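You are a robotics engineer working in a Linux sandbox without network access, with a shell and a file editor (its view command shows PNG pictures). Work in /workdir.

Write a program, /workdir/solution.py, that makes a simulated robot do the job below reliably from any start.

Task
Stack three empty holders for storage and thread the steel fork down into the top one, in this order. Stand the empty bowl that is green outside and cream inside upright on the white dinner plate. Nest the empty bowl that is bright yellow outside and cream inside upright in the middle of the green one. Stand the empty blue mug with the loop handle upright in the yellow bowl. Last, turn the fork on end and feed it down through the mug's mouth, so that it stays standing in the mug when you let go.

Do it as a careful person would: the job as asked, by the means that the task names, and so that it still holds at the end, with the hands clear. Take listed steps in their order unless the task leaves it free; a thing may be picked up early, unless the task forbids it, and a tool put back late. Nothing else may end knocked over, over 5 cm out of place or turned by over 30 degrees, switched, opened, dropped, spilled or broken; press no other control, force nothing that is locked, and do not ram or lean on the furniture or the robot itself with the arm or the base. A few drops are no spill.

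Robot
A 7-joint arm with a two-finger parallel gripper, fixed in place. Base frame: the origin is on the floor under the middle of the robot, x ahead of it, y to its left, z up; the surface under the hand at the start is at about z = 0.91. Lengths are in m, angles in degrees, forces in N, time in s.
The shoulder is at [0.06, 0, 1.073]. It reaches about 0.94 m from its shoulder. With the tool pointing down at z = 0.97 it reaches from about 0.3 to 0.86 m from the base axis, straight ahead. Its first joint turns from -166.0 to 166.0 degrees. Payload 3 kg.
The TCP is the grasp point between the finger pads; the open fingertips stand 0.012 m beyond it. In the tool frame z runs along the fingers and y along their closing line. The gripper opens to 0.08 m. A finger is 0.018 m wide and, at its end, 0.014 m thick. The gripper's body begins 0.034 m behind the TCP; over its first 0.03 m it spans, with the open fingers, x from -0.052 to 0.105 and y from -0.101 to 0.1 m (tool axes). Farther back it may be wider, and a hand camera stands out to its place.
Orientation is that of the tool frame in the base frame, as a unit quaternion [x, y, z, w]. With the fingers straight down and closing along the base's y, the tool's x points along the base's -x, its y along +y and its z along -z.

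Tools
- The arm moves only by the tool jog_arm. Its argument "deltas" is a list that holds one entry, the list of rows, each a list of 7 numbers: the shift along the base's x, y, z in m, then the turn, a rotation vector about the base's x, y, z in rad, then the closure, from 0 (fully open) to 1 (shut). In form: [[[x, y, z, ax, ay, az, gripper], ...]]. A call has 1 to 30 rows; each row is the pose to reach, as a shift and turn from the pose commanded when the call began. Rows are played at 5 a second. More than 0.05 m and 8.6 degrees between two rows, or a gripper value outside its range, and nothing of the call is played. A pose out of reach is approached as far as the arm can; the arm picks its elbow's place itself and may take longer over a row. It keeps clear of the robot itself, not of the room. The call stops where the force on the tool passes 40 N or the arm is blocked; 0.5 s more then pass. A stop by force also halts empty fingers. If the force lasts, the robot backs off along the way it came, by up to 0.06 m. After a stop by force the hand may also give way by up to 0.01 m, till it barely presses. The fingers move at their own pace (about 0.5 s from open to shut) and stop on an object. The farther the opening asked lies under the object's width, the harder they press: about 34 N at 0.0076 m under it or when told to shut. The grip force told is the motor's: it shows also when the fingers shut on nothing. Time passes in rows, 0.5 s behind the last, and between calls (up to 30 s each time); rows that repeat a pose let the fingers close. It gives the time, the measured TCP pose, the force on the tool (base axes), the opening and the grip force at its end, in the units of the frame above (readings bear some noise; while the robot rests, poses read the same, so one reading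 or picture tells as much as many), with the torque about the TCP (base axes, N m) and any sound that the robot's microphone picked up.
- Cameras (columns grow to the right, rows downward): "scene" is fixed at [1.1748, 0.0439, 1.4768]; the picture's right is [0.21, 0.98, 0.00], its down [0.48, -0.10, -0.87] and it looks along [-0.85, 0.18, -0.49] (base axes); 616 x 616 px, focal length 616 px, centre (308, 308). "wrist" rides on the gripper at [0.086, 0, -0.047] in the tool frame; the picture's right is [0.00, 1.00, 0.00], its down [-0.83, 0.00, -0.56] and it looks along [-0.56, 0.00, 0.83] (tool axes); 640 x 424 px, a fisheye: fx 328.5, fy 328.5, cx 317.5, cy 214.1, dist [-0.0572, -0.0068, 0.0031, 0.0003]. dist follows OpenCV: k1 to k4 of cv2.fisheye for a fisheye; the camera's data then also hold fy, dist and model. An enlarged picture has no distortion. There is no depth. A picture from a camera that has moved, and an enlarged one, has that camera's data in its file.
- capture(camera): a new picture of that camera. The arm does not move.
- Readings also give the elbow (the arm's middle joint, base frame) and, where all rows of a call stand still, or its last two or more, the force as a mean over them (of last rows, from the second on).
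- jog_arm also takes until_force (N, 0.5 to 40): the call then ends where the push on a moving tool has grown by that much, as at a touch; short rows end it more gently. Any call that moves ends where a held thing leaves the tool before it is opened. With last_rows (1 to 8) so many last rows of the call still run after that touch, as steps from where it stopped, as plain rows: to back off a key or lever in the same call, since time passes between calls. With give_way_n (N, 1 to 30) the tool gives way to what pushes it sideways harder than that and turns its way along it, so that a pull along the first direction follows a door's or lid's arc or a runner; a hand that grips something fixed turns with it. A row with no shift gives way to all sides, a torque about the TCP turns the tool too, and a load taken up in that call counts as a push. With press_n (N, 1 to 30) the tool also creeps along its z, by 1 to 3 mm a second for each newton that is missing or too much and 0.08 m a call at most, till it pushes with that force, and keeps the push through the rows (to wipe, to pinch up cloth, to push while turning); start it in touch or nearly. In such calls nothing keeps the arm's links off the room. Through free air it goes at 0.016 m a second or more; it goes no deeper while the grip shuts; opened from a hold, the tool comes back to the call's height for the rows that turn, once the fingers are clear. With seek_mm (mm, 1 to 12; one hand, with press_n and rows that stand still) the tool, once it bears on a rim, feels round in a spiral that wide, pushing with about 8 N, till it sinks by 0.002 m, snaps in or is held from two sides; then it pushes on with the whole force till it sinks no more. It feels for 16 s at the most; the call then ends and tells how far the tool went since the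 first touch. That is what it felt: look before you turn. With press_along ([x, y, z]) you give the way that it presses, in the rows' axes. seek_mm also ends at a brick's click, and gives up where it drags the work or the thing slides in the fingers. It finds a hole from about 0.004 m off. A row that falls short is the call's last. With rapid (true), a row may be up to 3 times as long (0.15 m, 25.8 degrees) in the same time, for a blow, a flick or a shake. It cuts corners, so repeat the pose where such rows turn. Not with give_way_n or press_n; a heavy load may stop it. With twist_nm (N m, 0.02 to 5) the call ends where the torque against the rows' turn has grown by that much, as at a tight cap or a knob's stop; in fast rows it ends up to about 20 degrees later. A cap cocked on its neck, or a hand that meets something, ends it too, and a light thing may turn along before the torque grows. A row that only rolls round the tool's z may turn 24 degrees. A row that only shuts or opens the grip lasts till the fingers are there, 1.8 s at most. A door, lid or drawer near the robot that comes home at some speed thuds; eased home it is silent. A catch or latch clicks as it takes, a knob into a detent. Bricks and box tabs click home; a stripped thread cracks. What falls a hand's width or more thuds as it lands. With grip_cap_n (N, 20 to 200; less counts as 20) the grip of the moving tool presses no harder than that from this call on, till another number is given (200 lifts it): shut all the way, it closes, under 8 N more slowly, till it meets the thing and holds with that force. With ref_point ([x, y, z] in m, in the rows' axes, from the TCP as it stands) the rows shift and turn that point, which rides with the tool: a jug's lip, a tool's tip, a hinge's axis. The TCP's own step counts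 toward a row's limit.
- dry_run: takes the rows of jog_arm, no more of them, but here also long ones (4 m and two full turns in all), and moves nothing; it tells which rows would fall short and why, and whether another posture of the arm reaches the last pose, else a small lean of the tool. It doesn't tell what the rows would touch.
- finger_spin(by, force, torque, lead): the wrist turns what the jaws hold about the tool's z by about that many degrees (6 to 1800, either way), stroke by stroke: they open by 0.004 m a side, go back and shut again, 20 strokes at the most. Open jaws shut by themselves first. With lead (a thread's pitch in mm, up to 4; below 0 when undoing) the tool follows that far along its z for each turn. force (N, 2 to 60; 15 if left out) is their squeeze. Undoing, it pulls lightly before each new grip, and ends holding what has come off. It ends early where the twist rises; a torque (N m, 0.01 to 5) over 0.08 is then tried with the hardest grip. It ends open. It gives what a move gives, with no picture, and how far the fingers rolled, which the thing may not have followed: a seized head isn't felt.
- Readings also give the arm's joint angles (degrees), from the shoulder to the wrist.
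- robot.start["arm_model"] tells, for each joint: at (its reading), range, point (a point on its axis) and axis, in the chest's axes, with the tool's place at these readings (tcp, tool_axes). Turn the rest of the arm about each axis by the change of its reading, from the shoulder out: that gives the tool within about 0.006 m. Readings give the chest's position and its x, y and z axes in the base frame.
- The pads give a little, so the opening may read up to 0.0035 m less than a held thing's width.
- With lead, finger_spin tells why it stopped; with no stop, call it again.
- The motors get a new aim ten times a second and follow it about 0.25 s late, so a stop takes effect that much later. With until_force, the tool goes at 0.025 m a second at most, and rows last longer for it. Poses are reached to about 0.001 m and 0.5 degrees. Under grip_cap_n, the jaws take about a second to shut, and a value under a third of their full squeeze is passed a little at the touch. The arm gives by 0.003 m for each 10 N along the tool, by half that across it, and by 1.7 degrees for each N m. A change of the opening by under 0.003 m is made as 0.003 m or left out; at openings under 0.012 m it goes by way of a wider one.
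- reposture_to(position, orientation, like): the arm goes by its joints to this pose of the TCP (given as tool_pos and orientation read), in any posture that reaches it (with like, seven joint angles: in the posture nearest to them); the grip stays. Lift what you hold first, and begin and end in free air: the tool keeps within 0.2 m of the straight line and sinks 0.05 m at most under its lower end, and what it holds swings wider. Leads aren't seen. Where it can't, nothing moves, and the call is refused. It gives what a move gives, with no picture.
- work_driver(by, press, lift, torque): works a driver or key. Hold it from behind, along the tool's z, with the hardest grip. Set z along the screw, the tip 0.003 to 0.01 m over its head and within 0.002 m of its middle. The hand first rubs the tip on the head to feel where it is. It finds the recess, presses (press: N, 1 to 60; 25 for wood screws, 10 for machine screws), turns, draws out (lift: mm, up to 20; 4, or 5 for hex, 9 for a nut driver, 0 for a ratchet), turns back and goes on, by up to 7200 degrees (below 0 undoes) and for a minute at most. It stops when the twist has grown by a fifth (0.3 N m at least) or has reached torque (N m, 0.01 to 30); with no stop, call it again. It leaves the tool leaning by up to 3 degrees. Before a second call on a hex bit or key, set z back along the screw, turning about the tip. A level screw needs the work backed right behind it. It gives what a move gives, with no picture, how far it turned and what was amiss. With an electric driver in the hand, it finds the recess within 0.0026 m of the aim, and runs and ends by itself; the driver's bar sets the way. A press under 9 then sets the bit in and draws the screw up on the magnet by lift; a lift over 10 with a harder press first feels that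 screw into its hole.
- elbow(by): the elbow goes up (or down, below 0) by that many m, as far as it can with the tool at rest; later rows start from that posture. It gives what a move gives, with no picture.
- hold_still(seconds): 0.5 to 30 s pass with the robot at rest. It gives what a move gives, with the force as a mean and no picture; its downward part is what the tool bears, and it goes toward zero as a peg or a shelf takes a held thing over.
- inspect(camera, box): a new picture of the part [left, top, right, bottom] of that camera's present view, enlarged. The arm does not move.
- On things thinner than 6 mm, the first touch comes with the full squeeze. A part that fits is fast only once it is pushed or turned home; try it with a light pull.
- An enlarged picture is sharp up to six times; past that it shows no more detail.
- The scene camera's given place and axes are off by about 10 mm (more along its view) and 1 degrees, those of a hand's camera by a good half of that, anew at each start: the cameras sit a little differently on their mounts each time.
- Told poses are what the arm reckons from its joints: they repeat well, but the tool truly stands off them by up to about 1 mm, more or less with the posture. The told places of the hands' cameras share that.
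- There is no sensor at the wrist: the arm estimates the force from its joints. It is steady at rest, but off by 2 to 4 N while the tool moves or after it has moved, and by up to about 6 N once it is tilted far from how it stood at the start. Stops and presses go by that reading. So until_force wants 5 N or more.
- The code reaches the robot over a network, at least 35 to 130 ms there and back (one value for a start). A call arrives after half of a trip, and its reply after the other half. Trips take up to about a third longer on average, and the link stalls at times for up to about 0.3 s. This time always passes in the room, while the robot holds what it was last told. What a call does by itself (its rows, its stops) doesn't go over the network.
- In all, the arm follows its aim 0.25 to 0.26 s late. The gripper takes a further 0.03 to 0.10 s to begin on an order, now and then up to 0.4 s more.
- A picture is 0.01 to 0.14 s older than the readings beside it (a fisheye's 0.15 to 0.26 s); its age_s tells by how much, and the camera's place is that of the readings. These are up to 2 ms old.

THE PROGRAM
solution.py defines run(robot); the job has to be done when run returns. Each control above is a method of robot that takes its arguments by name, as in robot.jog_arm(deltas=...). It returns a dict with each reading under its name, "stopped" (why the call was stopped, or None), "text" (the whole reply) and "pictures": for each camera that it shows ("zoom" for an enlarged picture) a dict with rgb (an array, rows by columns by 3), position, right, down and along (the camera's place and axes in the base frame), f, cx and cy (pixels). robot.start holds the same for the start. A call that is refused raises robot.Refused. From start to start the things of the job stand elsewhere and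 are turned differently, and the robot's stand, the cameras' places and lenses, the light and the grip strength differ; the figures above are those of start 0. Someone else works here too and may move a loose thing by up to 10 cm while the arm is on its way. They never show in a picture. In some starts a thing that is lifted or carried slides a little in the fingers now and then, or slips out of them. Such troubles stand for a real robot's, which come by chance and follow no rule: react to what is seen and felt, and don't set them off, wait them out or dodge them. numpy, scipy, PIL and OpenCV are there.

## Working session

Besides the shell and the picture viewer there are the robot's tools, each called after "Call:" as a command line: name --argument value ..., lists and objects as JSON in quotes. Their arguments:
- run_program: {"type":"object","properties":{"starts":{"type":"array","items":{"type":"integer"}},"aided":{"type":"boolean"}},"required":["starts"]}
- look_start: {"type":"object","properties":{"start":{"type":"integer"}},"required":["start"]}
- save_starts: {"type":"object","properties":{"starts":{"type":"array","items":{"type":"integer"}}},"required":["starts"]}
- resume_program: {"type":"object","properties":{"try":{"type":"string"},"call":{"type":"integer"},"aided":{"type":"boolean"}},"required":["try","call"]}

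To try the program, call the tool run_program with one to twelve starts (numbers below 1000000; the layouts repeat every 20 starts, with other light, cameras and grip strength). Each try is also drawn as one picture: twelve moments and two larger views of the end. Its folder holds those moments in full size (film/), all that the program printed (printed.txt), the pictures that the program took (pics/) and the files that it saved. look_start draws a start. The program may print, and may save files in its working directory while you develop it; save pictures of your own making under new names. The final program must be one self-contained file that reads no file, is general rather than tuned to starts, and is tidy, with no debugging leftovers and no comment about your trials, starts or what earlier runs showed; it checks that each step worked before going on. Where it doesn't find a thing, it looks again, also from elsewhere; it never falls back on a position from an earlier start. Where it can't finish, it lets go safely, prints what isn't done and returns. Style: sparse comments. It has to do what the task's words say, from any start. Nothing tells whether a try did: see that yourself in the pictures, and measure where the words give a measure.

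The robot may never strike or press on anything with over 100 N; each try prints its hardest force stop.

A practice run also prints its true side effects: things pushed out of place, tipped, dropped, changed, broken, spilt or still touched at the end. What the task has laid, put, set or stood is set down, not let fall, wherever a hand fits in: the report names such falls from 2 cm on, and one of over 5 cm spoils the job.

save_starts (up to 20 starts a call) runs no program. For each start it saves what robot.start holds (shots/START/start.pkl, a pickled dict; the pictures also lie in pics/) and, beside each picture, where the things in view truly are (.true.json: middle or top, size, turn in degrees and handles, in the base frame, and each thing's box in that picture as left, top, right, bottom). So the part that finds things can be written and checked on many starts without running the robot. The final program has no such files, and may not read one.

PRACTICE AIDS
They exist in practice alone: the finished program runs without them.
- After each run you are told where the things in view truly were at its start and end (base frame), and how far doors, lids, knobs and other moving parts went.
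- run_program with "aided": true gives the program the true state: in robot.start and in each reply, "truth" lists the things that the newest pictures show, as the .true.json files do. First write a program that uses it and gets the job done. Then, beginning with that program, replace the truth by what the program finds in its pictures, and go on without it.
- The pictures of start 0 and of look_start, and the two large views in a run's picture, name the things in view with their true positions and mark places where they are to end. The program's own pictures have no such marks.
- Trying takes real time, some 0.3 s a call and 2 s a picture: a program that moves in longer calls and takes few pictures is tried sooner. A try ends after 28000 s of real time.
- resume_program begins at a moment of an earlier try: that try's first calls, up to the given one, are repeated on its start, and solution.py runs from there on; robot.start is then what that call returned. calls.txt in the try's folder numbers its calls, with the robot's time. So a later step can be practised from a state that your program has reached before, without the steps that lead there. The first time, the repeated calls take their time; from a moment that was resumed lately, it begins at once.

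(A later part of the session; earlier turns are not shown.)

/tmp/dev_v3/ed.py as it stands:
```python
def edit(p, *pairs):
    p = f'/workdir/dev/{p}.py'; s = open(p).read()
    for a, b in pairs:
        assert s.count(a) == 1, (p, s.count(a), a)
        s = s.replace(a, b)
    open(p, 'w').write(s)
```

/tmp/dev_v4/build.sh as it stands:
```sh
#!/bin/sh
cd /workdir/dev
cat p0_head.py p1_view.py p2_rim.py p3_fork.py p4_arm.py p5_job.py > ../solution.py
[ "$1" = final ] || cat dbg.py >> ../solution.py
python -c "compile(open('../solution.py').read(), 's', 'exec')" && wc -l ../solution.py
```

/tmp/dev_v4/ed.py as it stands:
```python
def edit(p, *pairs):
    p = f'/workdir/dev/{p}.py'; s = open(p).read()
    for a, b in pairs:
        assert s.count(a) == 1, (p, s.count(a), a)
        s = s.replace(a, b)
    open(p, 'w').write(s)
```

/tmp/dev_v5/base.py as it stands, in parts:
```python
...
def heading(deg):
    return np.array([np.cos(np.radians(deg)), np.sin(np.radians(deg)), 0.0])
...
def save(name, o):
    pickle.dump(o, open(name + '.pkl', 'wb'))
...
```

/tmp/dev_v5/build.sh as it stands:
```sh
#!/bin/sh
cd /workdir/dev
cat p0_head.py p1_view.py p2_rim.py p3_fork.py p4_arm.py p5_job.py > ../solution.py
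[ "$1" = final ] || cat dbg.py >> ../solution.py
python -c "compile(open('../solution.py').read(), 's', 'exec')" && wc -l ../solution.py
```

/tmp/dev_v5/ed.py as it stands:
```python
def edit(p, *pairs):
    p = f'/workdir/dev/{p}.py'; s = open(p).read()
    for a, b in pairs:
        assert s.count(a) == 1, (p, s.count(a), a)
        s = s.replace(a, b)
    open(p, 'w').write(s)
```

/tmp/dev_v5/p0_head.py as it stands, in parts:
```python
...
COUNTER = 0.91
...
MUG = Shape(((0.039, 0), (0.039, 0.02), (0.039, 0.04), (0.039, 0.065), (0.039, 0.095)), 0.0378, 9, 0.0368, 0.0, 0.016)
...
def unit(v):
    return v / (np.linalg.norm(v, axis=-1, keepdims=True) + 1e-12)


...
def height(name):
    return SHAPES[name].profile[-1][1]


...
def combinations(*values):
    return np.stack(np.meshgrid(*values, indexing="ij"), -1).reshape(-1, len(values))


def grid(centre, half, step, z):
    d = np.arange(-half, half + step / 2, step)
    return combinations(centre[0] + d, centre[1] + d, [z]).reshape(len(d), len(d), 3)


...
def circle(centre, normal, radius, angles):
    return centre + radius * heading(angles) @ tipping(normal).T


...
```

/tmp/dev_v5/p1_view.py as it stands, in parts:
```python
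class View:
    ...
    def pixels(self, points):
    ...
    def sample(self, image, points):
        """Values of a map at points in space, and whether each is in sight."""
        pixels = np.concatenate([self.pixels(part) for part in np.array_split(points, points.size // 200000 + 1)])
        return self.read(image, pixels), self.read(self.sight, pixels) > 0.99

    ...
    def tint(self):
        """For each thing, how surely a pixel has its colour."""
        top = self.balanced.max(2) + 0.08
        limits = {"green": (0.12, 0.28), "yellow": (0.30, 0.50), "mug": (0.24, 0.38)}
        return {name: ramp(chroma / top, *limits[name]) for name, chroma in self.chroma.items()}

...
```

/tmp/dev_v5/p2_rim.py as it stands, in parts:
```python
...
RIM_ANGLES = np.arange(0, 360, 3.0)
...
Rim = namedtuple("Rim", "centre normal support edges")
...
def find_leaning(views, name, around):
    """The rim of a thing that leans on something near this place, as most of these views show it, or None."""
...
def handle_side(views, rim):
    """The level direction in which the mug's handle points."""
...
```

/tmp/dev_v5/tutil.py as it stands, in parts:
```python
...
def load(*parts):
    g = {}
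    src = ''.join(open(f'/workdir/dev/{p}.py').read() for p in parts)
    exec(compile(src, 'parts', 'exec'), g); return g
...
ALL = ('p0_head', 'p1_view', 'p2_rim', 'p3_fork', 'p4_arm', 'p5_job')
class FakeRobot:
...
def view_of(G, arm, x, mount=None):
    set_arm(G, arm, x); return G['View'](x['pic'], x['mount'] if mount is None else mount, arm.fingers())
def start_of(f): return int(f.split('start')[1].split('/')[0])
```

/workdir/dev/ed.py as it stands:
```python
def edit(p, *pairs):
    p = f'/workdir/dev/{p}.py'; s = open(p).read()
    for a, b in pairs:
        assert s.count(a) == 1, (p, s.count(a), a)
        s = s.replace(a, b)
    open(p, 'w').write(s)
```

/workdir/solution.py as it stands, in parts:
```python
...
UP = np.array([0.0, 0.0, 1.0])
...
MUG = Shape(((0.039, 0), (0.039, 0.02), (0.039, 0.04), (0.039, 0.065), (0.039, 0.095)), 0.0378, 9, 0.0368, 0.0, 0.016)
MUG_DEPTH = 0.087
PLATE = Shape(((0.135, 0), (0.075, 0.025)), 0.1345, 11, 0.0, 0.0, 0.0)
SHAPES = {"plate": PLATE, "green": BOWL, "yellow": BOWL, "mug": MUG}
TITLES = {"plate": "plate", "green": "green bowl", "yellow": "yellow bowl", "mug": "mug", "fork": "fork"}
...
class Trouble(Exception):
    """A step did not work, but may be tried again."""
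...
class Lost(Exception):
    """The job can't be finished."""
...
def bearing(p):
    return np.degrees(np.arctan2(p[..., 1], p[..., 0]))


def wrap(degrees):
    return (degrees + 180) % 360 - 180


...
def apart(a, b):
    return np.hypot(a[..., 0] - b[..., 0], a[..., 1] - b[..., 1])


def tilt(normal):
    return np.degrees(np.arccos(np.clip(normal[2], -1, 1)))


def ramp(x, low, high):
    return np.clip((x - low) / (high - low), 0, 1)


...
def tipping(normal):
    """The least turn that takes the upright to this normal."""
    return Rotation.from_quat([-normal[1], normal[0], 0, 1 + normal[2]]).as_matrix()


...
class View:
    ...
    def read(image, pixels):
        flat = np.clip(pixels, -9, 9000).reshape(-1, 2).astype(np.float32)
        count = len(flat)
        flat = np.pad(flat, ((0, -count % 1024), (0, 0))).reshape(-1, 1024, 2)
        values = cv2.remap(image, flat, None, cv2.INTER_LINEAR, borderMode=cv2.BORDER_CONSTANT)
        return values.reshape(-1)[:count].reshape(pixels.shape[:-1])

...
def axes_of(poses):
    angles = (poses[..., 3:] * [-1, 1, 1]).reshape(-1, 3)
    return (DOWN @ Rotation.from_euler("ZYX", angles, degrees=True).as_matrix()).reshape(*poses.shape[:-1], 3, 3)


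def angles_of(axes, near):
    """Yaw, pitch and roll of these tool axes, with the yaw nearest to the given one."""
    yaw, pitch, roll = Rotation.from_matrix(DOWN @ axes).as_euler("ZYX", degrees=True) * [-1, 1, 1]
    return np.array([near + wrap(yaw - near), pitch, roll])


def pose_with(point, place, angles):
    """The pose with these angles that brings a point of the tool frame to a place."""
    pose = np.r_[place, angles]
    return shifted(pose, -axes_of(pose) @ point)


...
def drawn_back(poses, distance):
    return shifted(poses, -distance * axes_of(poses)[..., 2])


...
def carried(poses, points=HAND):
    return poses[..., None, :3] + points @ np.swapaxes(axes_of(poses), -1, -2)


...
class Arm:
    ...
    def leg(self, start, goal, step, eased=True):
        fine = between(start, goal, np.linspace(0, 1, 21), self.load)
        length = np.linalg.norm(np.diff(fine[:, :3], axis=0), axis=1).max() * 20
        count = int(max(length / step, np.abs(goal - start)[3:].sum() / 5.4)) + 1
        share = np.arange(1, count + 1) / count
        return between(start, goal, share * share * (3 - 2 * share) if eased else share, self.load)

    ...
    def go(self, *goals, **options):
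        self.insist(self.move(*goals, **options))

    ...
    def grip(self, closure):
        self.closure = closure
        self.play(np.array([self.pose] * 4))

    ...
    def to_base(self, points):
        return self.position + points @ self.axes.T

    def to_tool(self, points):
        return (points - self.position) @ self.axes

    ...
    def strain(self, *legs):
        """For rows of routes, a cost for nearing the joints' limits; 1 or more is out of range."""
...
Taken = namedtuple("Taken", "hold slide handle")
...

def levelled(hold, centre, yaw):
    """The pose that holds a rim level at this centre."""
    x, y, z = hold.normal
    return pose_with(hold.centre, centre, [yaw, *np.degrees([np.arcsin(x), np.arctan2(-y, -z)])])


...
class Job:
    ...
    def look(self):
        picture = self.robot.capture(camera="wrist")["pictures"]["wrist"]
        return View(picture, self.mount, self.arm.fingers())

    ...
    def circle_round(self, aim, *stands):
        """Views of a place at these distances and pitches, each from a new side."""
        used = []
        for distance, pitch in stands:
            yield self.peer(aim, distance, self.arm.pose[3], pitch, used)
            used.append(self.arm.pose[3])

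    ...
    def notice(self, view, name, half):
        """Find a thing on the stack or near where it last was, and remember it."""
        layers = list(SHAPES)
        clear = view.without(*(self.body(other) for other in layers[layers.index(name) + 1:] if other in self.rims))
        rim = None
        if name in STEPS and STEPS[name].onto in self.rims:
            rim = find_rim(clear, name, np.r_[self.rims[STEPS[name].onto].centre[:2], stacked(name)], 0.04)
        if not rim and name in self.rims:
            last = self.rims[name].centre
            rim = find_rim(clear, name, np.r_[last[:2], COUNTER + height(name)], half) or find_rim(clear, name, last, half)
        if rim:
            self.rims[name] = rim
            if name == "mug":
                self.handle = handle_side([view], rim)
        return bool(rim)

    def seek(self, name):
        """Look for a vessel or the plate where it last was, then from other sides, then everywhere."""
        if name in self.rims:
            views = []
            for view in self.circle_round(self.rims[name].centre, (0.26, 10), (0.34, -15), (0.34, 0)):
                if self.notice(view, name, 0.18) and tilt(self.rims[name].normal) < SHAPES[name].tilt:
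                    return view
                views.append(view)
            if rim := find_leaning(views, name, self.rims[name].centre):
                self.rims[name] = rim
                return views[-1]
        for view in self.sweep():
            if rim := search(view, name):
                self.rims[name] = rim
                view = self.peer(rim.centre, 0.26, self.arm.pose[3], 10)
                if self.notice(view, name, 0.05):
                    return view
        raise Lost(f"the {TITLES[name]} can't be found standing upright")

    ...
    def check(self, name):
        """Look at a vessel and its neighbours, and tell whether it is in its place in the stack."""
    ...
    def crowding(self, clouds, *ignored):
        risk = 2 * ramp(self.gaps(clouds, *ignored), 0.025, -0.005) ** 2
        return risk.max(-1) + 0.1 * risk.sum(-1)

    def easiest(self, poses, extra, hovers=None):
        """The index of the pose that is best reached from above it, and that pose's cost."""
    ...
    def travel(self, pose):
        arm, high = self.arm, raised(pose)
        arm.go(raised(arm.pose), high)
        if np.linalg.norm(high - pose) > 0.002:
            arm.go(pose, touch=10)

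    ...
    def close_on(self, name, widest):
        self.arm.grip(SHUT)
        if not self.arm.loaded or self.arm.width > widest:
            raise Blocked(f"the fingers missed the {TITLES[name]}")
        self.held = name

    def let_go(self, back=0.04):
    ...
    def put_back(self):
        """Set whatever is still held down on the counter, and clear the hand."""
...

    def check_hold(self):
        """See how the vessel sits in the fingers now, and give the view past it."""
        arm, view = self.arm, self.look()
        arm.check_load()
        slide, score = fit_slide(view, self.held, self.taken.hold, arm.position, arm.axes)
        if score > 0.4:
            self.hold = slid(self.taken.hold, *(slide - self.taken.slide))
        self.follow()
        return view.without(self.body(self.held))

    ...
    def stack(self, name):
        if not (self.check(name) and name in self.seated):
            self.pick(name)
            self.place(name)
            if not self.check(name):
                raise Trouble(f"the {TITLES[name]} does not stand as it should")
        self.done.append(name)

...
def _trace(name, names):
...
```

```bash
cd /workdir && grep -H "^Drop mug\|^Lies" runs/039*/trace.txt | grep -A1 "Drop mug" | cut -c1-120; python - <<'E'
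import pickle
L=pickle.load(open('/workdir/runs/041_start209/log.pkl','rb'))
print(L[-1]['truth']['mug'])
E
cat dev/tutil.py | head -40
```

```text
runs/039_start100/trace.txt:Drop mug 0.029
runs/039_start100/trace.txt:Lies t 25 d 0.031 z 1.013
--
runs/039_start101/trace.txt:Drop mug 0.088
runs/039_start101/trace.txt:Lies t 71 d 0.019 z 0.998
--
runs/039_start102/trace.txt:Drop mug 0.084
runs/039_start102/trace.txt:Lies t 89 d 0.303 z 0.052
--
runs/039_start103/trace.txt:Drop mug 0.132
runs/039_start103/trace.txt:Lies t 89 d 0.241 z 0.941
runs/039_start104/trace.txt:Drop mug 0.032
runs/039_start104/trace.txt:Lies t 6 d 0.018 z 1.001
--
runs/039_start98/trace.txt:Drop mug 0.009
runs/039_start98/trace.txt:Lies t 2 d 0.023 z 1.001
{'name': 'mug', 'centre': [0.55, 0.402, 1.002], 'size': [0.116, 0.078, 0.095], 'yaw': 93.0, 'tilt': 2, 'foot_top_z': [0.952, 1.051], 'handles': [[0.547, 0.456, 1.008]]}
import json, pickle, numpy as np
def load(*parts):
    g = {}
    src = ''.join(open(f'/workdir/dev/{p}.py').read() for p in parts)
    exec(compile(src, 'parts', 'exec'), g); return g
def truth0(s):
    T = json.load(open(f'/workdir/shots/{s % 20}/pics/000_scene.true.json'))['things']
    o = {}
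    for n, t in zip(['green', 'plate', 'yellow', 'mug', 'fork'], T):
        c = np.array(t['centre']); c[2] = t['foot_top_z'][1]
        if n == 'mug':
            a = np.radians(t['yaw']); c[:2] -= 0.0187 * np.array([np.cos(a), np.sin(a)])
        o[n] = c; o[n + '_yaw'] = t['yaw']
    return o
ALL = ('p0_head', 'p1_view', 'p2_rim', 'p3_fork', 'p4_arm', 'p5_job')
class FakeRobot:
    def __init__(s, k): s.start = pickle.load(open(f'/workdir/shots/{k % 20}/start.pkl', 'rb'))
def set_arm(G, arm, x):
    arm.pose = x['pose']; arm.position = x['pose'][:3]; arm.axes = G['axes_of'](x['pose']); arm.width = x['w']
def view_of(G, arm, x, mount=None):
    set_arm(G, arm, x); return G['View'](x['pic'], x['mount'] if mount is None else mount, arm.fingers())
def start_of(f): return int(f.split('start')[1].split('/')[0])
```

```bash
cd /workdir && python - <<'E'
import pickle,cv2,numpy as np
rows=[]
for r in ('039_start101','039_start103'):
    L=pickle.load(open(f'/workdir/runs/{r}/log.pkl','rb'))
    S=[x for x in L if x['truth']['mug']['tilt']>60 and 'circle_round' in x['by']][:3]
    print(r,[x['n'] for x in S],S[-1]['truth']['mug'])
    rows.append(np.hstack([cv2.resize(np.ascontiguousarray(x['pic']['rgb']),(480,318),interpolation=cv2.INTER_AREA) for x in S]))
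cv2.imwrite('/tmp/a.png',np.vstack(rows)[...,::-1])
E
```

```text
039_start101 [104, 106, 109] {'name': 'mug', 'centre': [0.545, 0.362, 0.998], 'size': [0.116, 0.078, 0.095], 'yaw': 26.0, 'tilt': 71, 'foot_top_z': [0.917, 1.078], 'handles': [[0.585, 0.374, 0.964]]}
039_start103 [170, 172, 174] {'name': 'mug', 'centre': [0.497, 0.14, 0.941], 'size': [0.116, 0.078, 0.095], 'yaw': 10.0, 'tilt': 89, 'foot_top_z': [0.879, 1.002], 'handles': [[0.543, 0.156, 0.917]]}
```

View /tmp/a.png

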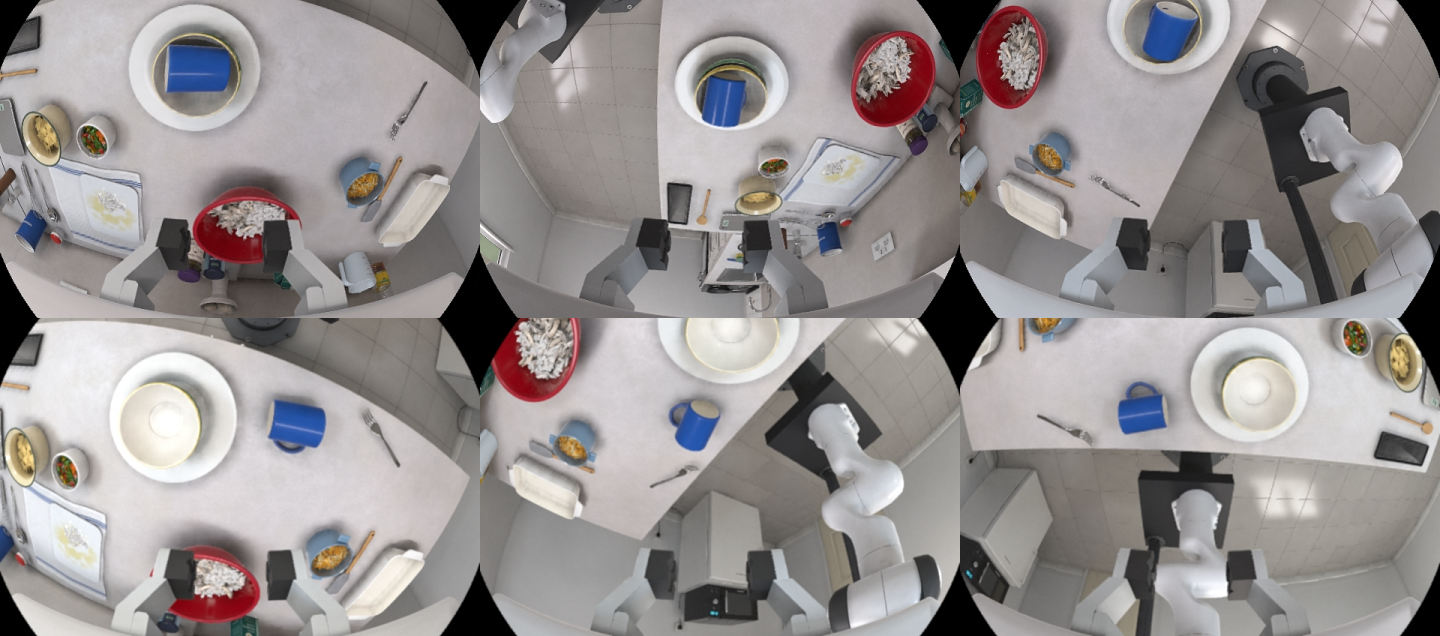

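```bash
cd /workdir/dev && python - <<'E'
from ed import edit
edit('p2_rim', ('''def search(view, name):''', '''def find_fallen(views, around):
    """The rim of the mug if its blue wall shows it lying on its side near this place, or None."""
    radius, half = MUG.profile[0][0], height("mug") / 2
    across, along = combinations(np.linspace(-0.054, 0.054, 28), np.linspace(-0.0625, 0.0625, 26)).T[..., None]
    wall = ((np.abs(across) < radius) & (np.abs(along) < half)).ravel()
    bulge = np.sqrt(np.maximum(radius ** 2 - across ** 2, 0))
    blues = [cv2.GaussianBlur(view.tint["mug"], (0, 0), 2) for view in views]

    def errors(x):
        middle, axis, parts = x[:3], unit(x[3:]), []
        for view, blue in zip(views, blues):
            side = unit(np.cross(axis, view.position - middle))
            value, seen = view.sample(blue, middle + along * axis + across * side + bulge * np.cross(side, axis))
            parts.append(np.where(seen, value - wall, 0.3))
        return np.concatenate(parts)

    def beige(centre, normal):
        looks = [(view.sample(view.vivid * (1 - view.tint["mug"]), circle(centre, normal, 0.018, RIM_ANGLES)),
                  max(unit(view.position - centre) @ normal, 0) ** 2) for view in views]
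        return (sum(weight * (value * seen).mean() for (value, seen), weight in looks) + 0.17e-2) / (
            sum(weight * seen.mean() for (_, seen), weight in looks) + 1e-2)

    places = np.vstack([grid(around, 0.25, 0.01, COUNTER + z).reshape(-1, 3) for z in (0.04, 0.07, 0.1)])
    middle = places[sum(view.sample(cv2.blur(blue, (51, 51)), places)[0] for view, blue in zip(views, blues)).argmax()]
    best = min((least_squares(errors, np.r_[middle, half * heading(side)], x_scale=0.005, diff_step=None, max_nfev=30)
                for side in (0, 45, 90, 135)), key=lambda fit: fit.cost)
    middle, axis = best.x[:3], unit(best.x[3:])
    print(np.mean(best.fun ** 2), [beige(middle + half * n, n) for n in (axis, -axis)])
    normal = min((axis, -axis), key=lambda n: beige(middle + half * n, n))
    return Rim(middle + half * normal, normal, 0, None)


def search(view, name):'''))
E
cat > t50.py <<'E'
import sys,pickle,cv2,time,numpy as np
from tutil import *
G=load(*ALL)
rows=[]
for r in sys.argv[1:]:
    L=pickle.load(open(f'/workdir/runs/{r}/log.pkl','rb'))
    arm=G['Arm'](FakeRobot(start_of(r)))
    S=[x for x in L if x['truth']['mug']['tilt']>50 and 'circle_round' in x['by']][:3]
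    if len(S)<3: continue
    V=[view_of(G,arm,x) for x in S]; t=time.time()
    rim=G['find_fallen'](V,S[0]['rims']['mug'][0]); T=S[-1]['truth']['mug']
    print(r,round(time.time()-t,1),rim and (np.round(rim.centre-0.0475*rim.normal,3),round(G['tilt'](rim.normal)),round(G['bearing'](rim.normal))),T['centre'],T['tilt'],T['yaw'])
    if not rim: continue
    ims=[]
    for v in V:
        im=np.ascontiguousarray(v.rgb).copy()
        for d,c in((0,(255,0,0)),(0.095,(0,255,0))):
            p=v.pixels(G['circle'](rim.centre-d*rim.normal,rim.normal,0.039,np.arange(0,360,10.)))
            cv2.polylines(im,[p.round().astype(np.int32)],True,c,1)
        m=v.pixels(rim.centre-0.0475*rim.normal).astype(int); im=np.pad(im,((100,100),(100,100),(0,0)))
        ims.append(im[max(m[1],0):max(m[1],0)+200,max(m[0],0):max(m[0],0)+200])
    rows.append(np.hstack(ims))
rows+=[rows[0]*0]*(len(rows)%2)
cv2.imwrite('/tmp/a.png',np.vstack([np.hstack(rows[i:i+2]) for i in range(0,len(rows),2)])[...,::-1])
E
python t50.py 039_start101 039_start103
```

```text
0.03533434 [np.float64(0.17579924513939665), np.float64(0.03314150018232808)]
039_start101 0.5 (array([0.535, 0.356, 1.005]), 70, -45) [0.545, 0.362, 0.998] 71 26.0
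0.03780867 [np.float64(0.17000000225380063), np.float64(0.13509860132087345)]
039_start103 0.5 (array([0.48 , 0.141, 0.944]), 96, -81) [0.497, 0.14, 0.941] 89 10.0
```

View /tmp/a.png

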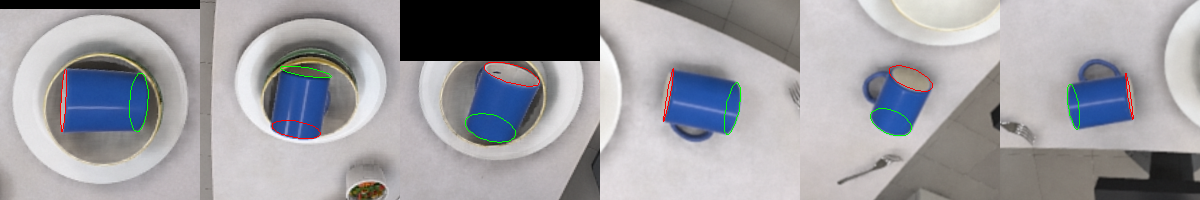

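```bash
cd /workdir/dev && python - <<'E'
from ed import edit
s=open('p2_rim.py').read()
a=s.index('def find_fallen'); b=s.index('def search(view')
s=s[:a]+'''def find_fallen(views, around):
    """The rim of the mug if its blue wall shows it lying on its side near this place, or None."""
    radius, half = MUG.profile[0][0], height("mug") / 2
    across, along = combinations(np.linspace(-0.054, 0.054, 28), np.linspace(-0.0625, 0.0625, 26)).T[..., None]
    wall = ((np.abs(across) < radius) & (np.abs(along) < half)).ravel()
    bulge = np.sqrt(np.maximum(radius ** 2 - across ** 2, 0))
    blues = {view: cv2.GaussianBlur(view.tint["mug"], (0, 0), 2) for view in views}

    def errors(x):
        axis, parts = unit(x[3:]), []
        for view, blue in blues.items():
            side = unit(np.cross(axis, view.position - x[:3]))
            value, seen = view.sample(blue, x[:3] + along * axis + across * side + bulge * np.cross(side, axis))
            parts.append(np.where(seen, value - wall, 0.25))
        return np.concatenate(parts)

    def beige(end):
        """The foot is beige, the inside grey."""
        view = max(views, key=lambda view: unit(view.position - end.centre) @ end.normal)
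        shown = ramp(unit(view.position - end.centre) @ end.normal, 0.1, 0.3)
        return shown * (np.median(view.sample(view.vivid, circle(end.centre, end.normal, 0.015, RIM_ANGLES))[0]) - 0.1)

    places = np.vstack([grid(around, 0.25, 0.01, COUNTER + z).reshape(-1, 3) for z in (0.04, 0.07, 0.1)])
    middle = places[sum(view.sample(cv2.blur(blue, (51, 51)), places)[0] for view, blue in blues.items()).argmax()]
    fits = (least_squares(errors, np.r_[middle, half * heading(side)], x_scale=0.005) for side in (0, 45, 90, 135))
    best = min(fits, key=lambda fit: fit.cost)
    middle, axis = best.x[:3], unit(best.x[3:])
    if middle[2] < COUNTER + radius + 0.007 and abs(axis[2]) < 0.2:
        middle[2], axis = COUNTER + radius, unit(axis * [1, 1, 0])
    ends = [Rim(middle + half * normal, normal, 0, None) for normal in (axis, -axis)]
    print("      fallen", round(np.mean(best.fun ** 2), 3), np.round(best.x[:3], 3), round(tilt(unit(best.x[3:]))), np.round([beige(e) for e in ends], 3))
    return min(ends, key=beige) if np.mean(best.fun ** 2) < 0.07 and tilt(np.abs(axis)) > FALLEN else None


'''+s[b:]
open('p2_rim.py','w').write(s)
edit('p0_head',('MUG_DEPTH = 0.087\n','MUG_DEPTH = 0.087\nFALLEN = 50  # the tilt from which the mug counts as lying on its side\n'))
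edit('p5_job',
('''def levelled(hold''','''def fallen_grasp(rim, yaw, side):
    """A pinch on the wall of a mug that lies on its side, slanted to keep the hand off the counter."""
    tipped = tipping(rim.normal)
    place = rim.centre + side * MUG.wall * tipped @ heading(yaw + 90) - 0.011 * rim.normal
    return np.r_[place, angles_of(tipped @ axes_of(np.array([0, 0, 0, yaw, -38, 0])), yaw)]


def levelled(hold'''),
('''            if rim := find_leaning(views, name, self.rims[name].centre):
''','''            last = self.rims[name].centre
            if rim := (name == "mug" and find_fallen(views, last)) or find_leaning(views, name, last):
'''),
('''    def check_hold(self):''','''    def right_mug(self):
        """Take the fallen mug by its wall and stand it where it first stood."""
        arm, rim = self.arm, self.rims["mug"]
        views = list(self.circle_round(rim.centre - 0.05 * rim.normal, *[(0.25, -15)] * 3))
        if not (rim := find_fallen(views, rim.centre)):
            raise Trouble("the mug is no longer where it was")
        middle, handle = bearing(rim.centre) + 45, bearing(handle_side(views, rim))
        options = combinations(middle + wrap(bearing(rim.normal) + np.arange(-30, 31, 10) - middle), [-1, 1])
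        poses = np.array([fallen_grasp(rim, *option) for option in options])
        hands, hovers = carried(poses), drawn_back(poses, 0.05)
        extra = (self.crowding(hands, "mug") + 3 * ramp(hands[..., 2].min(1), COUNTER + 0.015, COUNTER)
                 + 3 * ramp(np.abs(wrap(options @ [1, 90] - handle)), 60, 15))
        k, cost = self.easiest(poses, extra, hovers)
        print("      righting", options[k], round(cost, 2), round(extra[k], 2), round(bearing(rim.normal) - bearing(rim.centre)), np.round(poses[k], 2))
        if cost > 3:
            raise Lost("the hand can't get at the fallen mug")
        arm.closure = 0.62
        self.travel(hovers[k])
        arm.go(poses[k], touch=9)
        self.close_on("mug", 0.015)
        self.hold = rim._replace(centre=arm.to_tool(rim.centre), normal=rim.normal @ arm.axes)
        self.taken, arm.load = Taken(self.hold, None, handle - options[k, 0]), self.hold.centre
        self.put_back()

    def check_hold(self):'''),
('''        if not (self.check(name) and name in self.seated):
''','''        if not (self.check(name) and name in self.seated):
            if name == "mug" and tilt(self.rims[name].normal) > FALLEN:
                return self.right_mug()
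'''))
E
cat > e12.py <<'E'

_left = {'mug': WHICH}
_tr2 = _mv
def _drop(a, *legs, **k):
    j = _J[0]; caller = _tb.extract_stack()[-2].name; callers = [f.name for f in _tb.extract_stack()]
    if j.held in _left and caller == 'carry' and 'place' in callers:
        rng = np.random.default_rng(int(np.asarray(j.robot.start['pictures']['scene']['rgb']).sum()) + len(j.held))
        lo, hi = _left.pop(j.held); d = rng.uniform(lo, hi); path = np.vstack(legs)
        path = np.array([path[int(s)] + (path[min(int(s) + 1, len(path) - 1)] - path[int(s)]) * (s % 1) for s in np.arange(0, len(path) - 1, 0.25)])
        c = carried(path, a.load[None])[:, 0]; n = max(int(np.argmax(apart(c, j.rims['plate'].centre) < d)), 40)
        _tr2(a, path[n::-4][::-1]); name = j.held
        if a.loaded:
            if apart(c[n], j.rims['plate'].centre) > 0.16:
                for _ in range(50):
                    t = 44 * heading(rng.uniform(0, 360))
                    p = a.pose + np.r_[0, 0, 0, 0, t[:2]]
                    p = pose_with(a.load + [0, 0, 0.05], a.to_base(a.load + [0, 0, 0.05]) - 0.015 * UP, p[3:])
                    if a.strain(p[None])[0] < 0.7 and j.crowding(carried(p[None]), 'mug')[0] < 0.1 and carried(p)[:, 2].min() > COUNTER + 0.03: break
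                _tr2(a, a.leg(a.pose, p, 0.03))
            a.grip(0.3); a.grip(0.3); j.let_go(); j.look()
            print(f'Lies {apart(c[n], j.rims["plate"].centre):.3f} t {_T[name]["tilt"]} d {apart(np.array(_T[name]["centre"]), j.rims["plate"].centre):.3f} z {_T[name]["centre"][2]}')
            raise Trouble('x')
        return False
    return _tr2(a, *legs, **k)
Arm.trace = _drop
Job.thread = lambda j: j.done.append('fork')
_trace('right_mug', lambda j: ['mug'])
E
cat > exp2.sh <<'E'
#!/bin/sh
cd /workdir; sh dev/build.sh; sed "s/: WHICH/: $1/" dev/e12.py >> solution.py; python -c "compile(open('solution.py').read(), 's', 'exec')"
E
python t50.py 039_start101 039_start103; sh exp2.sh "(0.17, 0.3)"
```

```text
      fallen 0.035 [0.535 0.356 1.005] 110 [ 0.024 -0.079]
039_start101 0.5 (array([0.535, 0.356, 1.005]), 70, -45) [0.545, 0.362, 0.998] 71 26.0
      fallen 0.038 [0.48  0.141 0.949] 84 [0.    0.032]
039_start103 0.5 (array([0.48 , 0.141, 0.949]), 90, 99) [0.497, 0.14, 0.941] 89 10.0
1501 ../solution.py
```

Call:
run_program --starts '[106,107,108,109,110,111]' --aided true

```text
start 106: the program ran to its end; ended at 246 s after 109 calls; force stops 0; side effects: mug tipped; mug was dropped, not set down; picture: runs/042_start106/film.png
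truly, at the start (base frame, m): cereal bowl middle [0.316, 0.568, 0.944], turned -80.0 degrees; dinner plate middle [0.526, 0.354, 0.922], turned -44.0 degrees; cereal bowl middle [0.605, 0.068, 0.944], turned 141.0 degrees; mug middle [0.188, 0.409, 0.957], turned 28.0 degrees; fork middle [0.157, 0.597, 0.921], turned -134.0 degrees
truly, at the end (base frame, m): cereal bowl middle [0.527, 0.354, 0.95], turned -76.0 degrees; dinner plate middle [0.526, 0.353, 0.922], turned -44.0 degrees; cereal bowl middle [0.526, 0.354, 0.975], turned 139.0 degrees; mug middle [0.396, 0.512, 0.941], turned -9.0 degrees; fork middle [0.157, 0.597, 0.921], turned -134.0 degrees; cheese bowl middle [0.276, 0.785, 0.946], turned -45.0 degrees; mixing bowl middle [0.588, 0.701, 0.966], turned -45.0 degrees
Trying again: the green bowl is no longer where it was; Lies 0.202 t 89 d 0.204 z 0.941; Trying again: x; Trying again: the mug is no longer where it was; Not done: mug, fork (the hand can't get at the fallen mug)
cpu 40

start 107: the program ran to its end; ended at 179 s after 86 calls; force stops 0; side effects: mug tipped; picture: runs/042_start107/film.png
truly, at the start (base frame, m): cereal bowl middle [0.412, 0.53, 0.944], turned -49.0 degrees; dinner plate middle [0.528, 0.252, 0.922], turned -45.0 degrees; cereal bowl middle [0.658, 0.017, 0.944], turned -48.0 degrees; mug middle [0.304, 0.382, 0.957], turned -88.0 degrees; fork middle [0.139, 0.507, 0.921], turned 60.0 degrees; cheese bowl middle [0.346, 0.714, 0.946], turned -45.0 degrees
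truly, at the end (base frame, m): cereal bowl middle [0.531, 0.253, 0.95], turned -74.0 degrees; dinner plate middle [0.528, 0.252, 0.922], turned -45.0 degrees; cereal bowl middle [0.529, 0.253, 0.975], turned -64.0 degrees; mug middle [0.467, 0.392, 0.947], turned -68.0 degrees; fork middle [0.139, 0.507, 0.921], turned 60.0 degrees; mixing bowl middle [0.658, 0.63, 0.966], turned -45.0 degrees; ramekin middle [0.817, 0.216, 0.939], turned -45.0 degrees; cheese bowl middle [0.346, 0.714, 0.946], turned -45.0 degrees
Lies 0.183 t 89 d 0.153 z 0.947; Trying again: x; Not done: mug, fork (the hand can't get at the fallen mug)
cpu 30

start 108: the program ran to its end; ended at 277 s after 130 calls; force stops 0; side effects: mug broken; mug was dropped, not set down; picture: runs/042_start108/film.png
truly, at the start (base frame, m): cereal bowl middle [0.403, 0.448, 0.944], turned 133.0 degrees; dinner plate middle [0.528, 0.252, 0.922], turned -45.0 degrees; cereal bowl middle [0.698, 0.071, 0.944], turned 45.0 degrees; mug middle [0.26, 0.357, 0.957], turned -85.0 degrees; fork middle [0.098, 0.515, 0.921], turned 105.0 degrees
truly, at the end (base frame, m): cereal bowl middle [0.528, 0.25, 0.95], turned 109.0 degrees; dinner plate middle [0.528, 0.252, 0.922], turned -45.0 degrees; cereal bowl middle [0.528, 0.249, 0.975], turned 49.0 degrees; mug middle [19.971, -8.139, -60.04], turned -48.0 degrees; fork middle [0.098, 0.515, 0.921], turned 105.0 degrees
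Trying again: the green bowl is no longer where it was; Trying again: the load slipped out of the fingers; Lies 0.220 t 156 d 21.176 z -60.04; Trying again: x; Not done: mug, fork (the mug can't be found standing upright
cpu 42

start 109: the program ran to its end; ended at 179 s after 91 calls; force stops 0; side effects: none; picture: runs/042_start109/film.png
truly, at the start (base frame, m): cereal bowl middle [0.385, 0.561, 0.944], turned 143.0 degrees; dinner plate middle [0.554, 0.387, 0.922], turned -140.0 degrees; cereal bowl middle [0.691, 0.159, 0.944], turned -45.0 degrees; mug middle [0.217, 0.46, 0.957], turned 96.0 degrees; fork middle [0.188, 0.74, 0.921], turned -34.0 degrees
truly, at the end (base frame, m): cereal bowl middle [0.553, 0.389, 0.95], turned 141.0 degrees; dinner plate middle [0.554, 0.387, 0.922], turned -140.0 degrees; cereal bowl middle [0.55, 0.388, 0.975], turned -36.0 degrees; mug middle [0.548, 0.4, 1.002], turned 99.0 degrees; fork middle [0.188, 0.74, 0.921], turned -34.0 degrees; ramekin middle [0.817, 0.287, 0.939], turned -45.0 degrees; mixing bowl middle [0.658, 0.701, 0.966], turned -45.0 degrees
Lies 0.209 t 0 d 0.198 z 0.957; Trying again: x
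cpu 28

start 110: the program ran to its end; ended at 243 s after 117 calls; force stops 0; side effects: none; picture: runs/042_start110/film.png
truly, at the start (base frame, m): cereal bowl middle [0.41, 0.543, 0.944], turned 144.0 degrees; dinner plate middle [0.539, 0.265, 0.922], turned 136.0 degrees; cereal bowl middle [0.72, 0.068, 0.944], turned 8.0 degrees; mug middle [0.248, 0.412, 0.957], turned -148.0 degrees; fork middle [0.128, 0.565, 0.921], turned 29.0 degrees
truly, at the end (base frame, m): cereal bowl middle [0.54, 0.265, 0.95], turned 131.0 degrees; dinner plate middle [0.539, 0.265, 0.922], turned 136.0 degrees; cereal bowl middle [0.537, 0.266, 0.975], turned 16.0 degrees; mug middle [0.53, 0.256, 1.001], turned -126.0 degrees; fork middle [0.128, 0.565, 0.921], turned 29.0 degrees; ramekin middle [0.817, 0.287, 0.939], turned -45.0 degrees
Lies 0.169 t 89 d 0.242 z 0.941; Trying again: x
cpu 31

start 111: the program ran to its end; ended at 269 s after 128 calls; force stops 0; side effects: none; picture: runs/042_start111/film.png
truly, at the start (base frame, m): cereal bowl middle [0.306, 0.54, 0.944], turned 49.0 degrees; dinner plate middle [0.458, 0.323, 0.922], turned -45.0 degrees; cereal bowl middle [0.612, 0.007, 0.944], turned 44.0 degrees; mug middle [0.203, 0.399, 0.957], turned -168.0 degrees; fork middle [0.073, 0.609, 0.921], turned 32.0 degrees
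truly, at the end (base frame, m): cereal bowl middle [0.459, 0.323, 0.95], turned 9.0 degrees; dinner plate middle [0.458, 0.323, 0.922], turned -45.0 degrees; cereal bowl middle [0.457, 0.321, 0.975], turned 45.0 degrees; mug middle [0.454, 0.309, 1.001], turned -93.0 degrees; fork middle [0.073, 0.609, 0.921], turned 32.0 degrees; ramekin middle [0.746, 0.286, 0.939], turned -45.0 degrees
truly, parts that move: top worktop unit drawer slides from 0 (shut) to 475 (open) mm: 0 at the start, 0 to 0 on the way, 0 at the end
Trying again: the yellow bowl is no longer where it was; Lies 0.156 t 89 d 0.278 z 0.941; Trying again: x
cpu 41
```

```bash
cd /workdir && for s in 106 107 110 111; do echo == $s; sed -n '/^Lies/,$p' runs/042_start$s/trace.txt | cut -c1-170 | head -16; done; python - <<'E'
from PIL import Image
import glob
im=Image.new('RGB',(1280,424))
for i,s in enumerate((106,107)):
    f=sorted(glob.glob(f'/workdir/runs/042_start{s}/pics/*_wrist.png'))[-3]
    im.paste(Image.open(f),(640*i,0))
im.save('/tmp/a.png')
E
```

```text
== 106
Lies 0.202 t 89 d 0.204 z 0.941
Trying again: x
 81  178.8 put_back  w 0.0566 yaw 21 
      fallen 0.044 [0.383 0.519 0.949] 82 [-0.     0.065]
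 87  194.0 check False w 0.0566 yaw 194  mug sup 0.00 tilt 90/89 e [ 13.  51. -39.] h 36 |
      fallen 0.062 [1.034 0.96  1.173] 22 [-0.    -0.095]
 93  209.1 right_mug raised Trouble('the mug is no longer where it was')
Trying again: the mug is no longer where it was
 95  212.7 put_back  w 0.0566 yaw -17 
      fallen 0.051 [0.381 0.517 0.949] 88 [-0.053  0.   ]
101  228.1 check False w 0.0566 yaw 194  mug sup 0.00 tilt 90/89 e [ 12.  49. -39.] h 36 |
      fallen 0.062 [0.571 1.347 1.625] 92 [-0.019 -0.   ]
      cost 18803.34 extra 0.00
      righting [151.89213711  -1.        ] 18803.34 0.0 103 [  0.54   1.39   1.64 147.45  49.35  31.66]
107  242.1 right_mug raised Lost("the hand can't get at the fallen mug")
109  245.7 put_back  w 0.0566 yaw -17 
== 107
Lies 0.183 t 89 d 0.153 z 0.947
Trying again: x
 70  143.9 put_back  w 0.056 yaw 123 
      fallen 0.042 [0.464 0.409 0.949] 84 [0.    0.091]
 77  160.2 check False w 0.056 yaw -97  mug sup 0.00 tilt 90/89 e [ 48.  17. -45.] h -19 |
      fallen 0.062 [0.463 0.408 0.949] 87 [-0.077  0.023]
      cost 9.62 extra 7.75
      righting [42.4017061 -1.       ] 9.62 7.75 -18 [  0.51   0.39   0.94  46.04  47.77 -30.59]
 84  175.4 right_mug raised Lost("the hand can't get at the fallen mug")
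 86  179.1 put_back  w 0.056 yaw 140 
Not done: mug, fork (the hand can't get at the fallen mug)
== 110
Lies 0.169 t 89 d 0.242 z 0.941
Trying again: x
 72  148.2 put_back  w 0.0558 yaw 114 
      fallen 0.037 [0.324 0.394 0.949] 86 [-0.    -0.012]
 79  164.2 check False w 0.0558 yaw -81  mug sup 0.00 tilt 90/89 e [ 46.  -2. -39.] h -63 |
      fallen 0.058 [0.325 0.394 0.949] 88 [-0.037 -0.003]
      righting [179.65494173  -1.        ] 0.01 0.0 125 [  0.29   0.43   0.95 179.65  52.    -0.  ]
 97  209.3 put_back  w 0.0203 yaw 120 
 97  209.3 right_mug  w 0.0203 yaw 120  mug sup 0.00 tilt 0/89 e [-65.  26.  19.] h -44 |
      ~ mug moved [-0.077  0.031  0.016] tilt 0
 99  212.2 check False w 0.0203 yaw 119  mug sup 1.00 tilt 0/0 e [-1.  0.  1.] h -3 |
106  223.0 pick  w 0.0054 yaw 118  mug sup 1.00 tilt 0/1 e [-1. -1. -0.] h -1 |
108  228.7 check_hold  w 0.0054 yaw 147  mug sup 0.00 tilt 0/2 e [ 0. -2.  1.] h -1 |
108  228.7 aim  w 0.0054 yaw 147  mug sup 0.00 tilt 0/2 e [ 0. -2.  1.] h -1 | yellow sup 1.00 tilt 0/0 e [ 1. -1.  0.] |
111  235.8 check_hold  w 0.0054 yaw 147  mug sup 0.00 tilt 0/1 e [ 1. -2.  1.] h -1 |
117  241.9 glance [0.55  0.24  1.048] w 0.0203 yaw 150 
== 111
Lies 0.156 t 89 d 0.278 z 0.941
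Trying again: x
 80  163.9 put_back  w 0.0556 yaw 143 
      fallen 0.041 [0.226 0.473 0.949] 84 [0.    0.044]
 87  179.7 check False w 0.0556 yaw -67  mug sup 0.00 tilt 90/89 e [-36.  36. -39.] h -28 |
      fallen 0.068 [0.227 0.471 0.949] 87 [-0.059  0.033]
      righting [120.89472841  -1.        ] 0.1 0.0 62 [  0.23   0.52   0.96 118.36  50.9   15.98]
107  233.5 put_back  w 0.0199 yaw 134 
107  233.5 right_mug  w 0.0199 yaw 134  mug sup 0.00 tilt 0/89 e [-11. -73.  19.] h 50 |
      ~ mug moved [-0.001 -0.075  0.016] tilt 0
109  236.3 check False w 0.0199 yaw 134  mug sup 1.00 tilt 0/0 e [-0. -2.  1.] h -3 |
116  247.8 pick  w 0.0053 yaw 118  mug sup 0.98 tilt 0/1 e [-1. -2. -0.] h -1 |
118  253.0 check_hold  w 0.0053 yaw 146  mug sup 0.00 tilt 0/2 e [-1. -2.  1.] h -1 |
118  253.0 aim  w 0.0053 yaw 146  mug sup 0.00 tilt 0/2 e [-1. -2.  1.] h -1 | yellow sup 0.99 tilt 0/0 e [-1. -1.  0.] |
121  260.2 check_hold  w 0.0053 yaw 147  mug sup 0.00 tilt 0/1 e [-0. -2.  1.] h -1 |
128  267.8 glance [0.49  0.31  1.048] w 0.0203 yaw 150 
```

View /tmp/a.png

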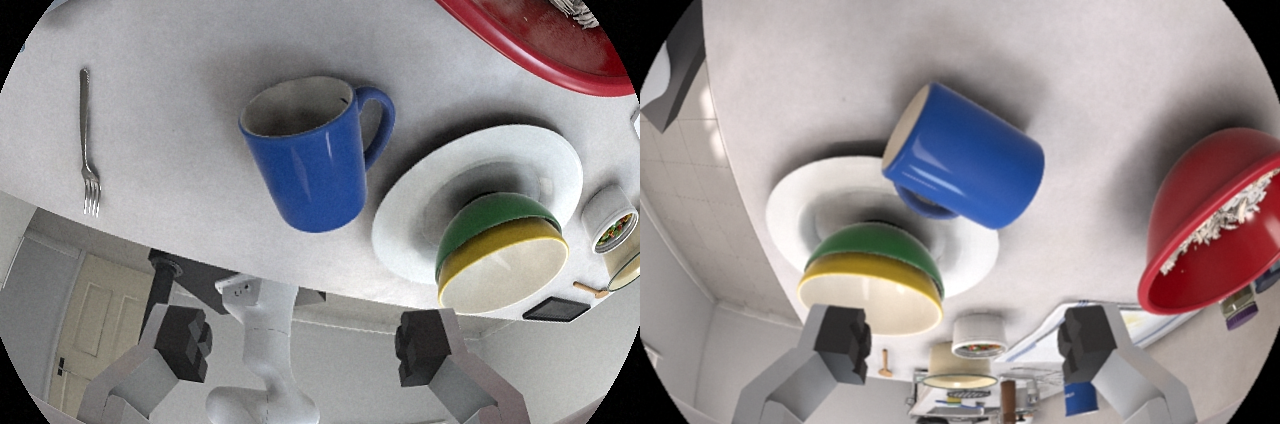

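```bash
cd /workdir/dev && python - <<'E'
from ed import edit
edit('p2_rim',('np.where(seen, value - wall, 0.25)','np.where(seen, value, 0.4) - wall'),
 ('np.mean(best.fun ** 2) < 0.07','np.mean(best.fun ** 2) < 0.11'))
s=open('t50.py').read()
s=s.replace("""    S=[x for x in L if x['truth']['mug']['tilt']>50 and 'circle_round' in x['by']][:3]
""","""    S=[x for x in L if x['truth']['mug']['tilt']>50 and 'circle_round' in x['by']][int(os.environ.get('K',0)):][:3]
""").replace("import sys,","import os,sys,")
open('t50.py','w').write(s)
E
python t50.py 039_start101 039_start103 042_start106 042_start107 042_start110 042_start111; K=3 python t50.py 042_start106 042_start107 042_start110 042_start111; K=9 python t50.py 042_start106;  K=3 python t50.py 042_start106 042_start107 042_start110 042_start111 >/dev/null
```

```text
      fallen 0.036 [0.535 0.356 1.005] 70 [-0.079  0.024]
039_start101 0.7 (array([0.535, 0.356, 1.005]), 70, -45) [0.545, 0.362, 0.998] 71 26.0
      fallen 0.038 [0.48  0.141 0.949] 84 [0.    0.032]
039_start103 0.6 (array([0.48 , 0.141, 0.949]), 90, 99) [0.497, 0.14, 0.941] 89 10.0
      fallen 0.06 [0.383 0.519 0.949] 83 [-0.     0.065]
042_start106 0.8 (array([0.383, 0.519, 0.949]), 90, 80) [0.396, 0.512, 0.941] 89 -9.0
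      fallen 0.044 [0.464 0.409 0.949] 84 [0.    0.091]
042_start107 0.7 (array([0.464, 0.409, 0.949]), 90, 22) [0.467, 0.392, 0.947] 89 -68.0
      fallen 0.037 [0.324 0.394 0.949] 86 [-0.    -0.012]
042_start110 0.7 (array([0.324, 0.394, 0.949]), 90, 0) [0.326, 0.378, 0.941] 89 -90.0
      fallen 0.041 [0.226 0.473 0.949] 96 [0.044 0.   ]
042_start111 0.8 (array([0.226, 0.473, 0.949]), 90, 132) [0.216, 0.46, 0.941] 89 -139.0
      fallen 0.069 [0.381 0.518 0.949] 86 [-0.041  0.047]
042_start106 1.1 (array([0.381, 0.518, 0.949]), 90, 81) [0.396, 0.512, 0.941] 89 -9.0
      fallen 0.062 [0.463 0.408 0.949] 87 [-0.077  0.023]
042_start107 1.3 (array([0.463, 0.408, 0.949]), 90, 22) [0.467, 0.392, 0.947] 89 -68.0
      fallen 0.058 [0.325 0.394 0.949] 88 [-0.037 -0.003]
042_start110 0.8 (array([0.325, 0.394, 0.949]), 90, 180) [0.326, 0.378, 0.941] 89 -90.0
      fallen 0.068 [0.227 0.471 0.949] 87 [-0.059  0.033]
042_start111 1.1 (array([0.227, 0.471, 0.949]), 90, 131) [0.216, 0.46, 0.941] 89 -139.0
      fallen 0.068 [0.381 0.518 0.949] 86 [-0.041  0.051]
042_start106 1.1 (array([0.381, 0.518, 0.949]), 90, 81) [0.396, 0.512, 0.941] 89 -9.0
```

View /tmp/a.png

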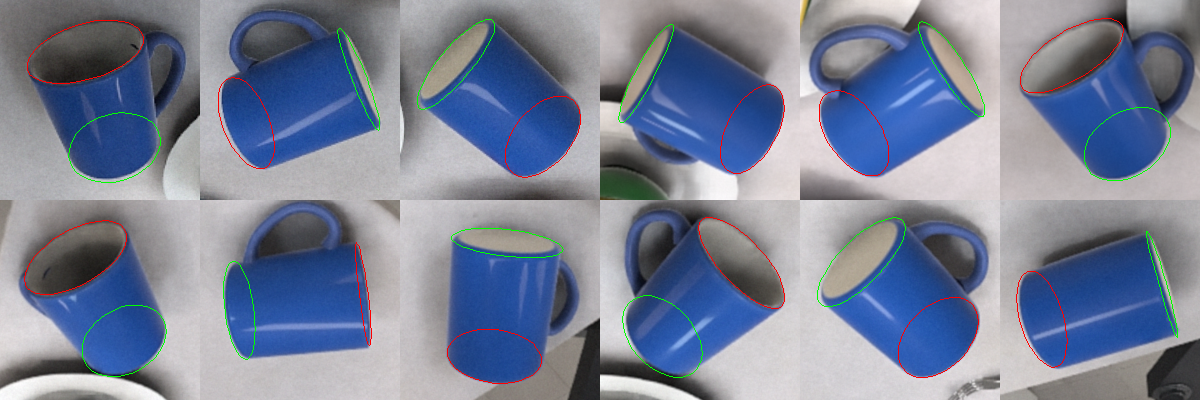

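```bash
cd /workdir/dev && python - <<'E'
from ed import edit
edit('p2_rim',('RIM_ANGLES))[0]) - 0.1)','RIM_ANGLES))[0]) - 0.08)'))
E
sh exp2.sh "(0.04, 0.15)"
```

```text
1501 ../solution.py
```

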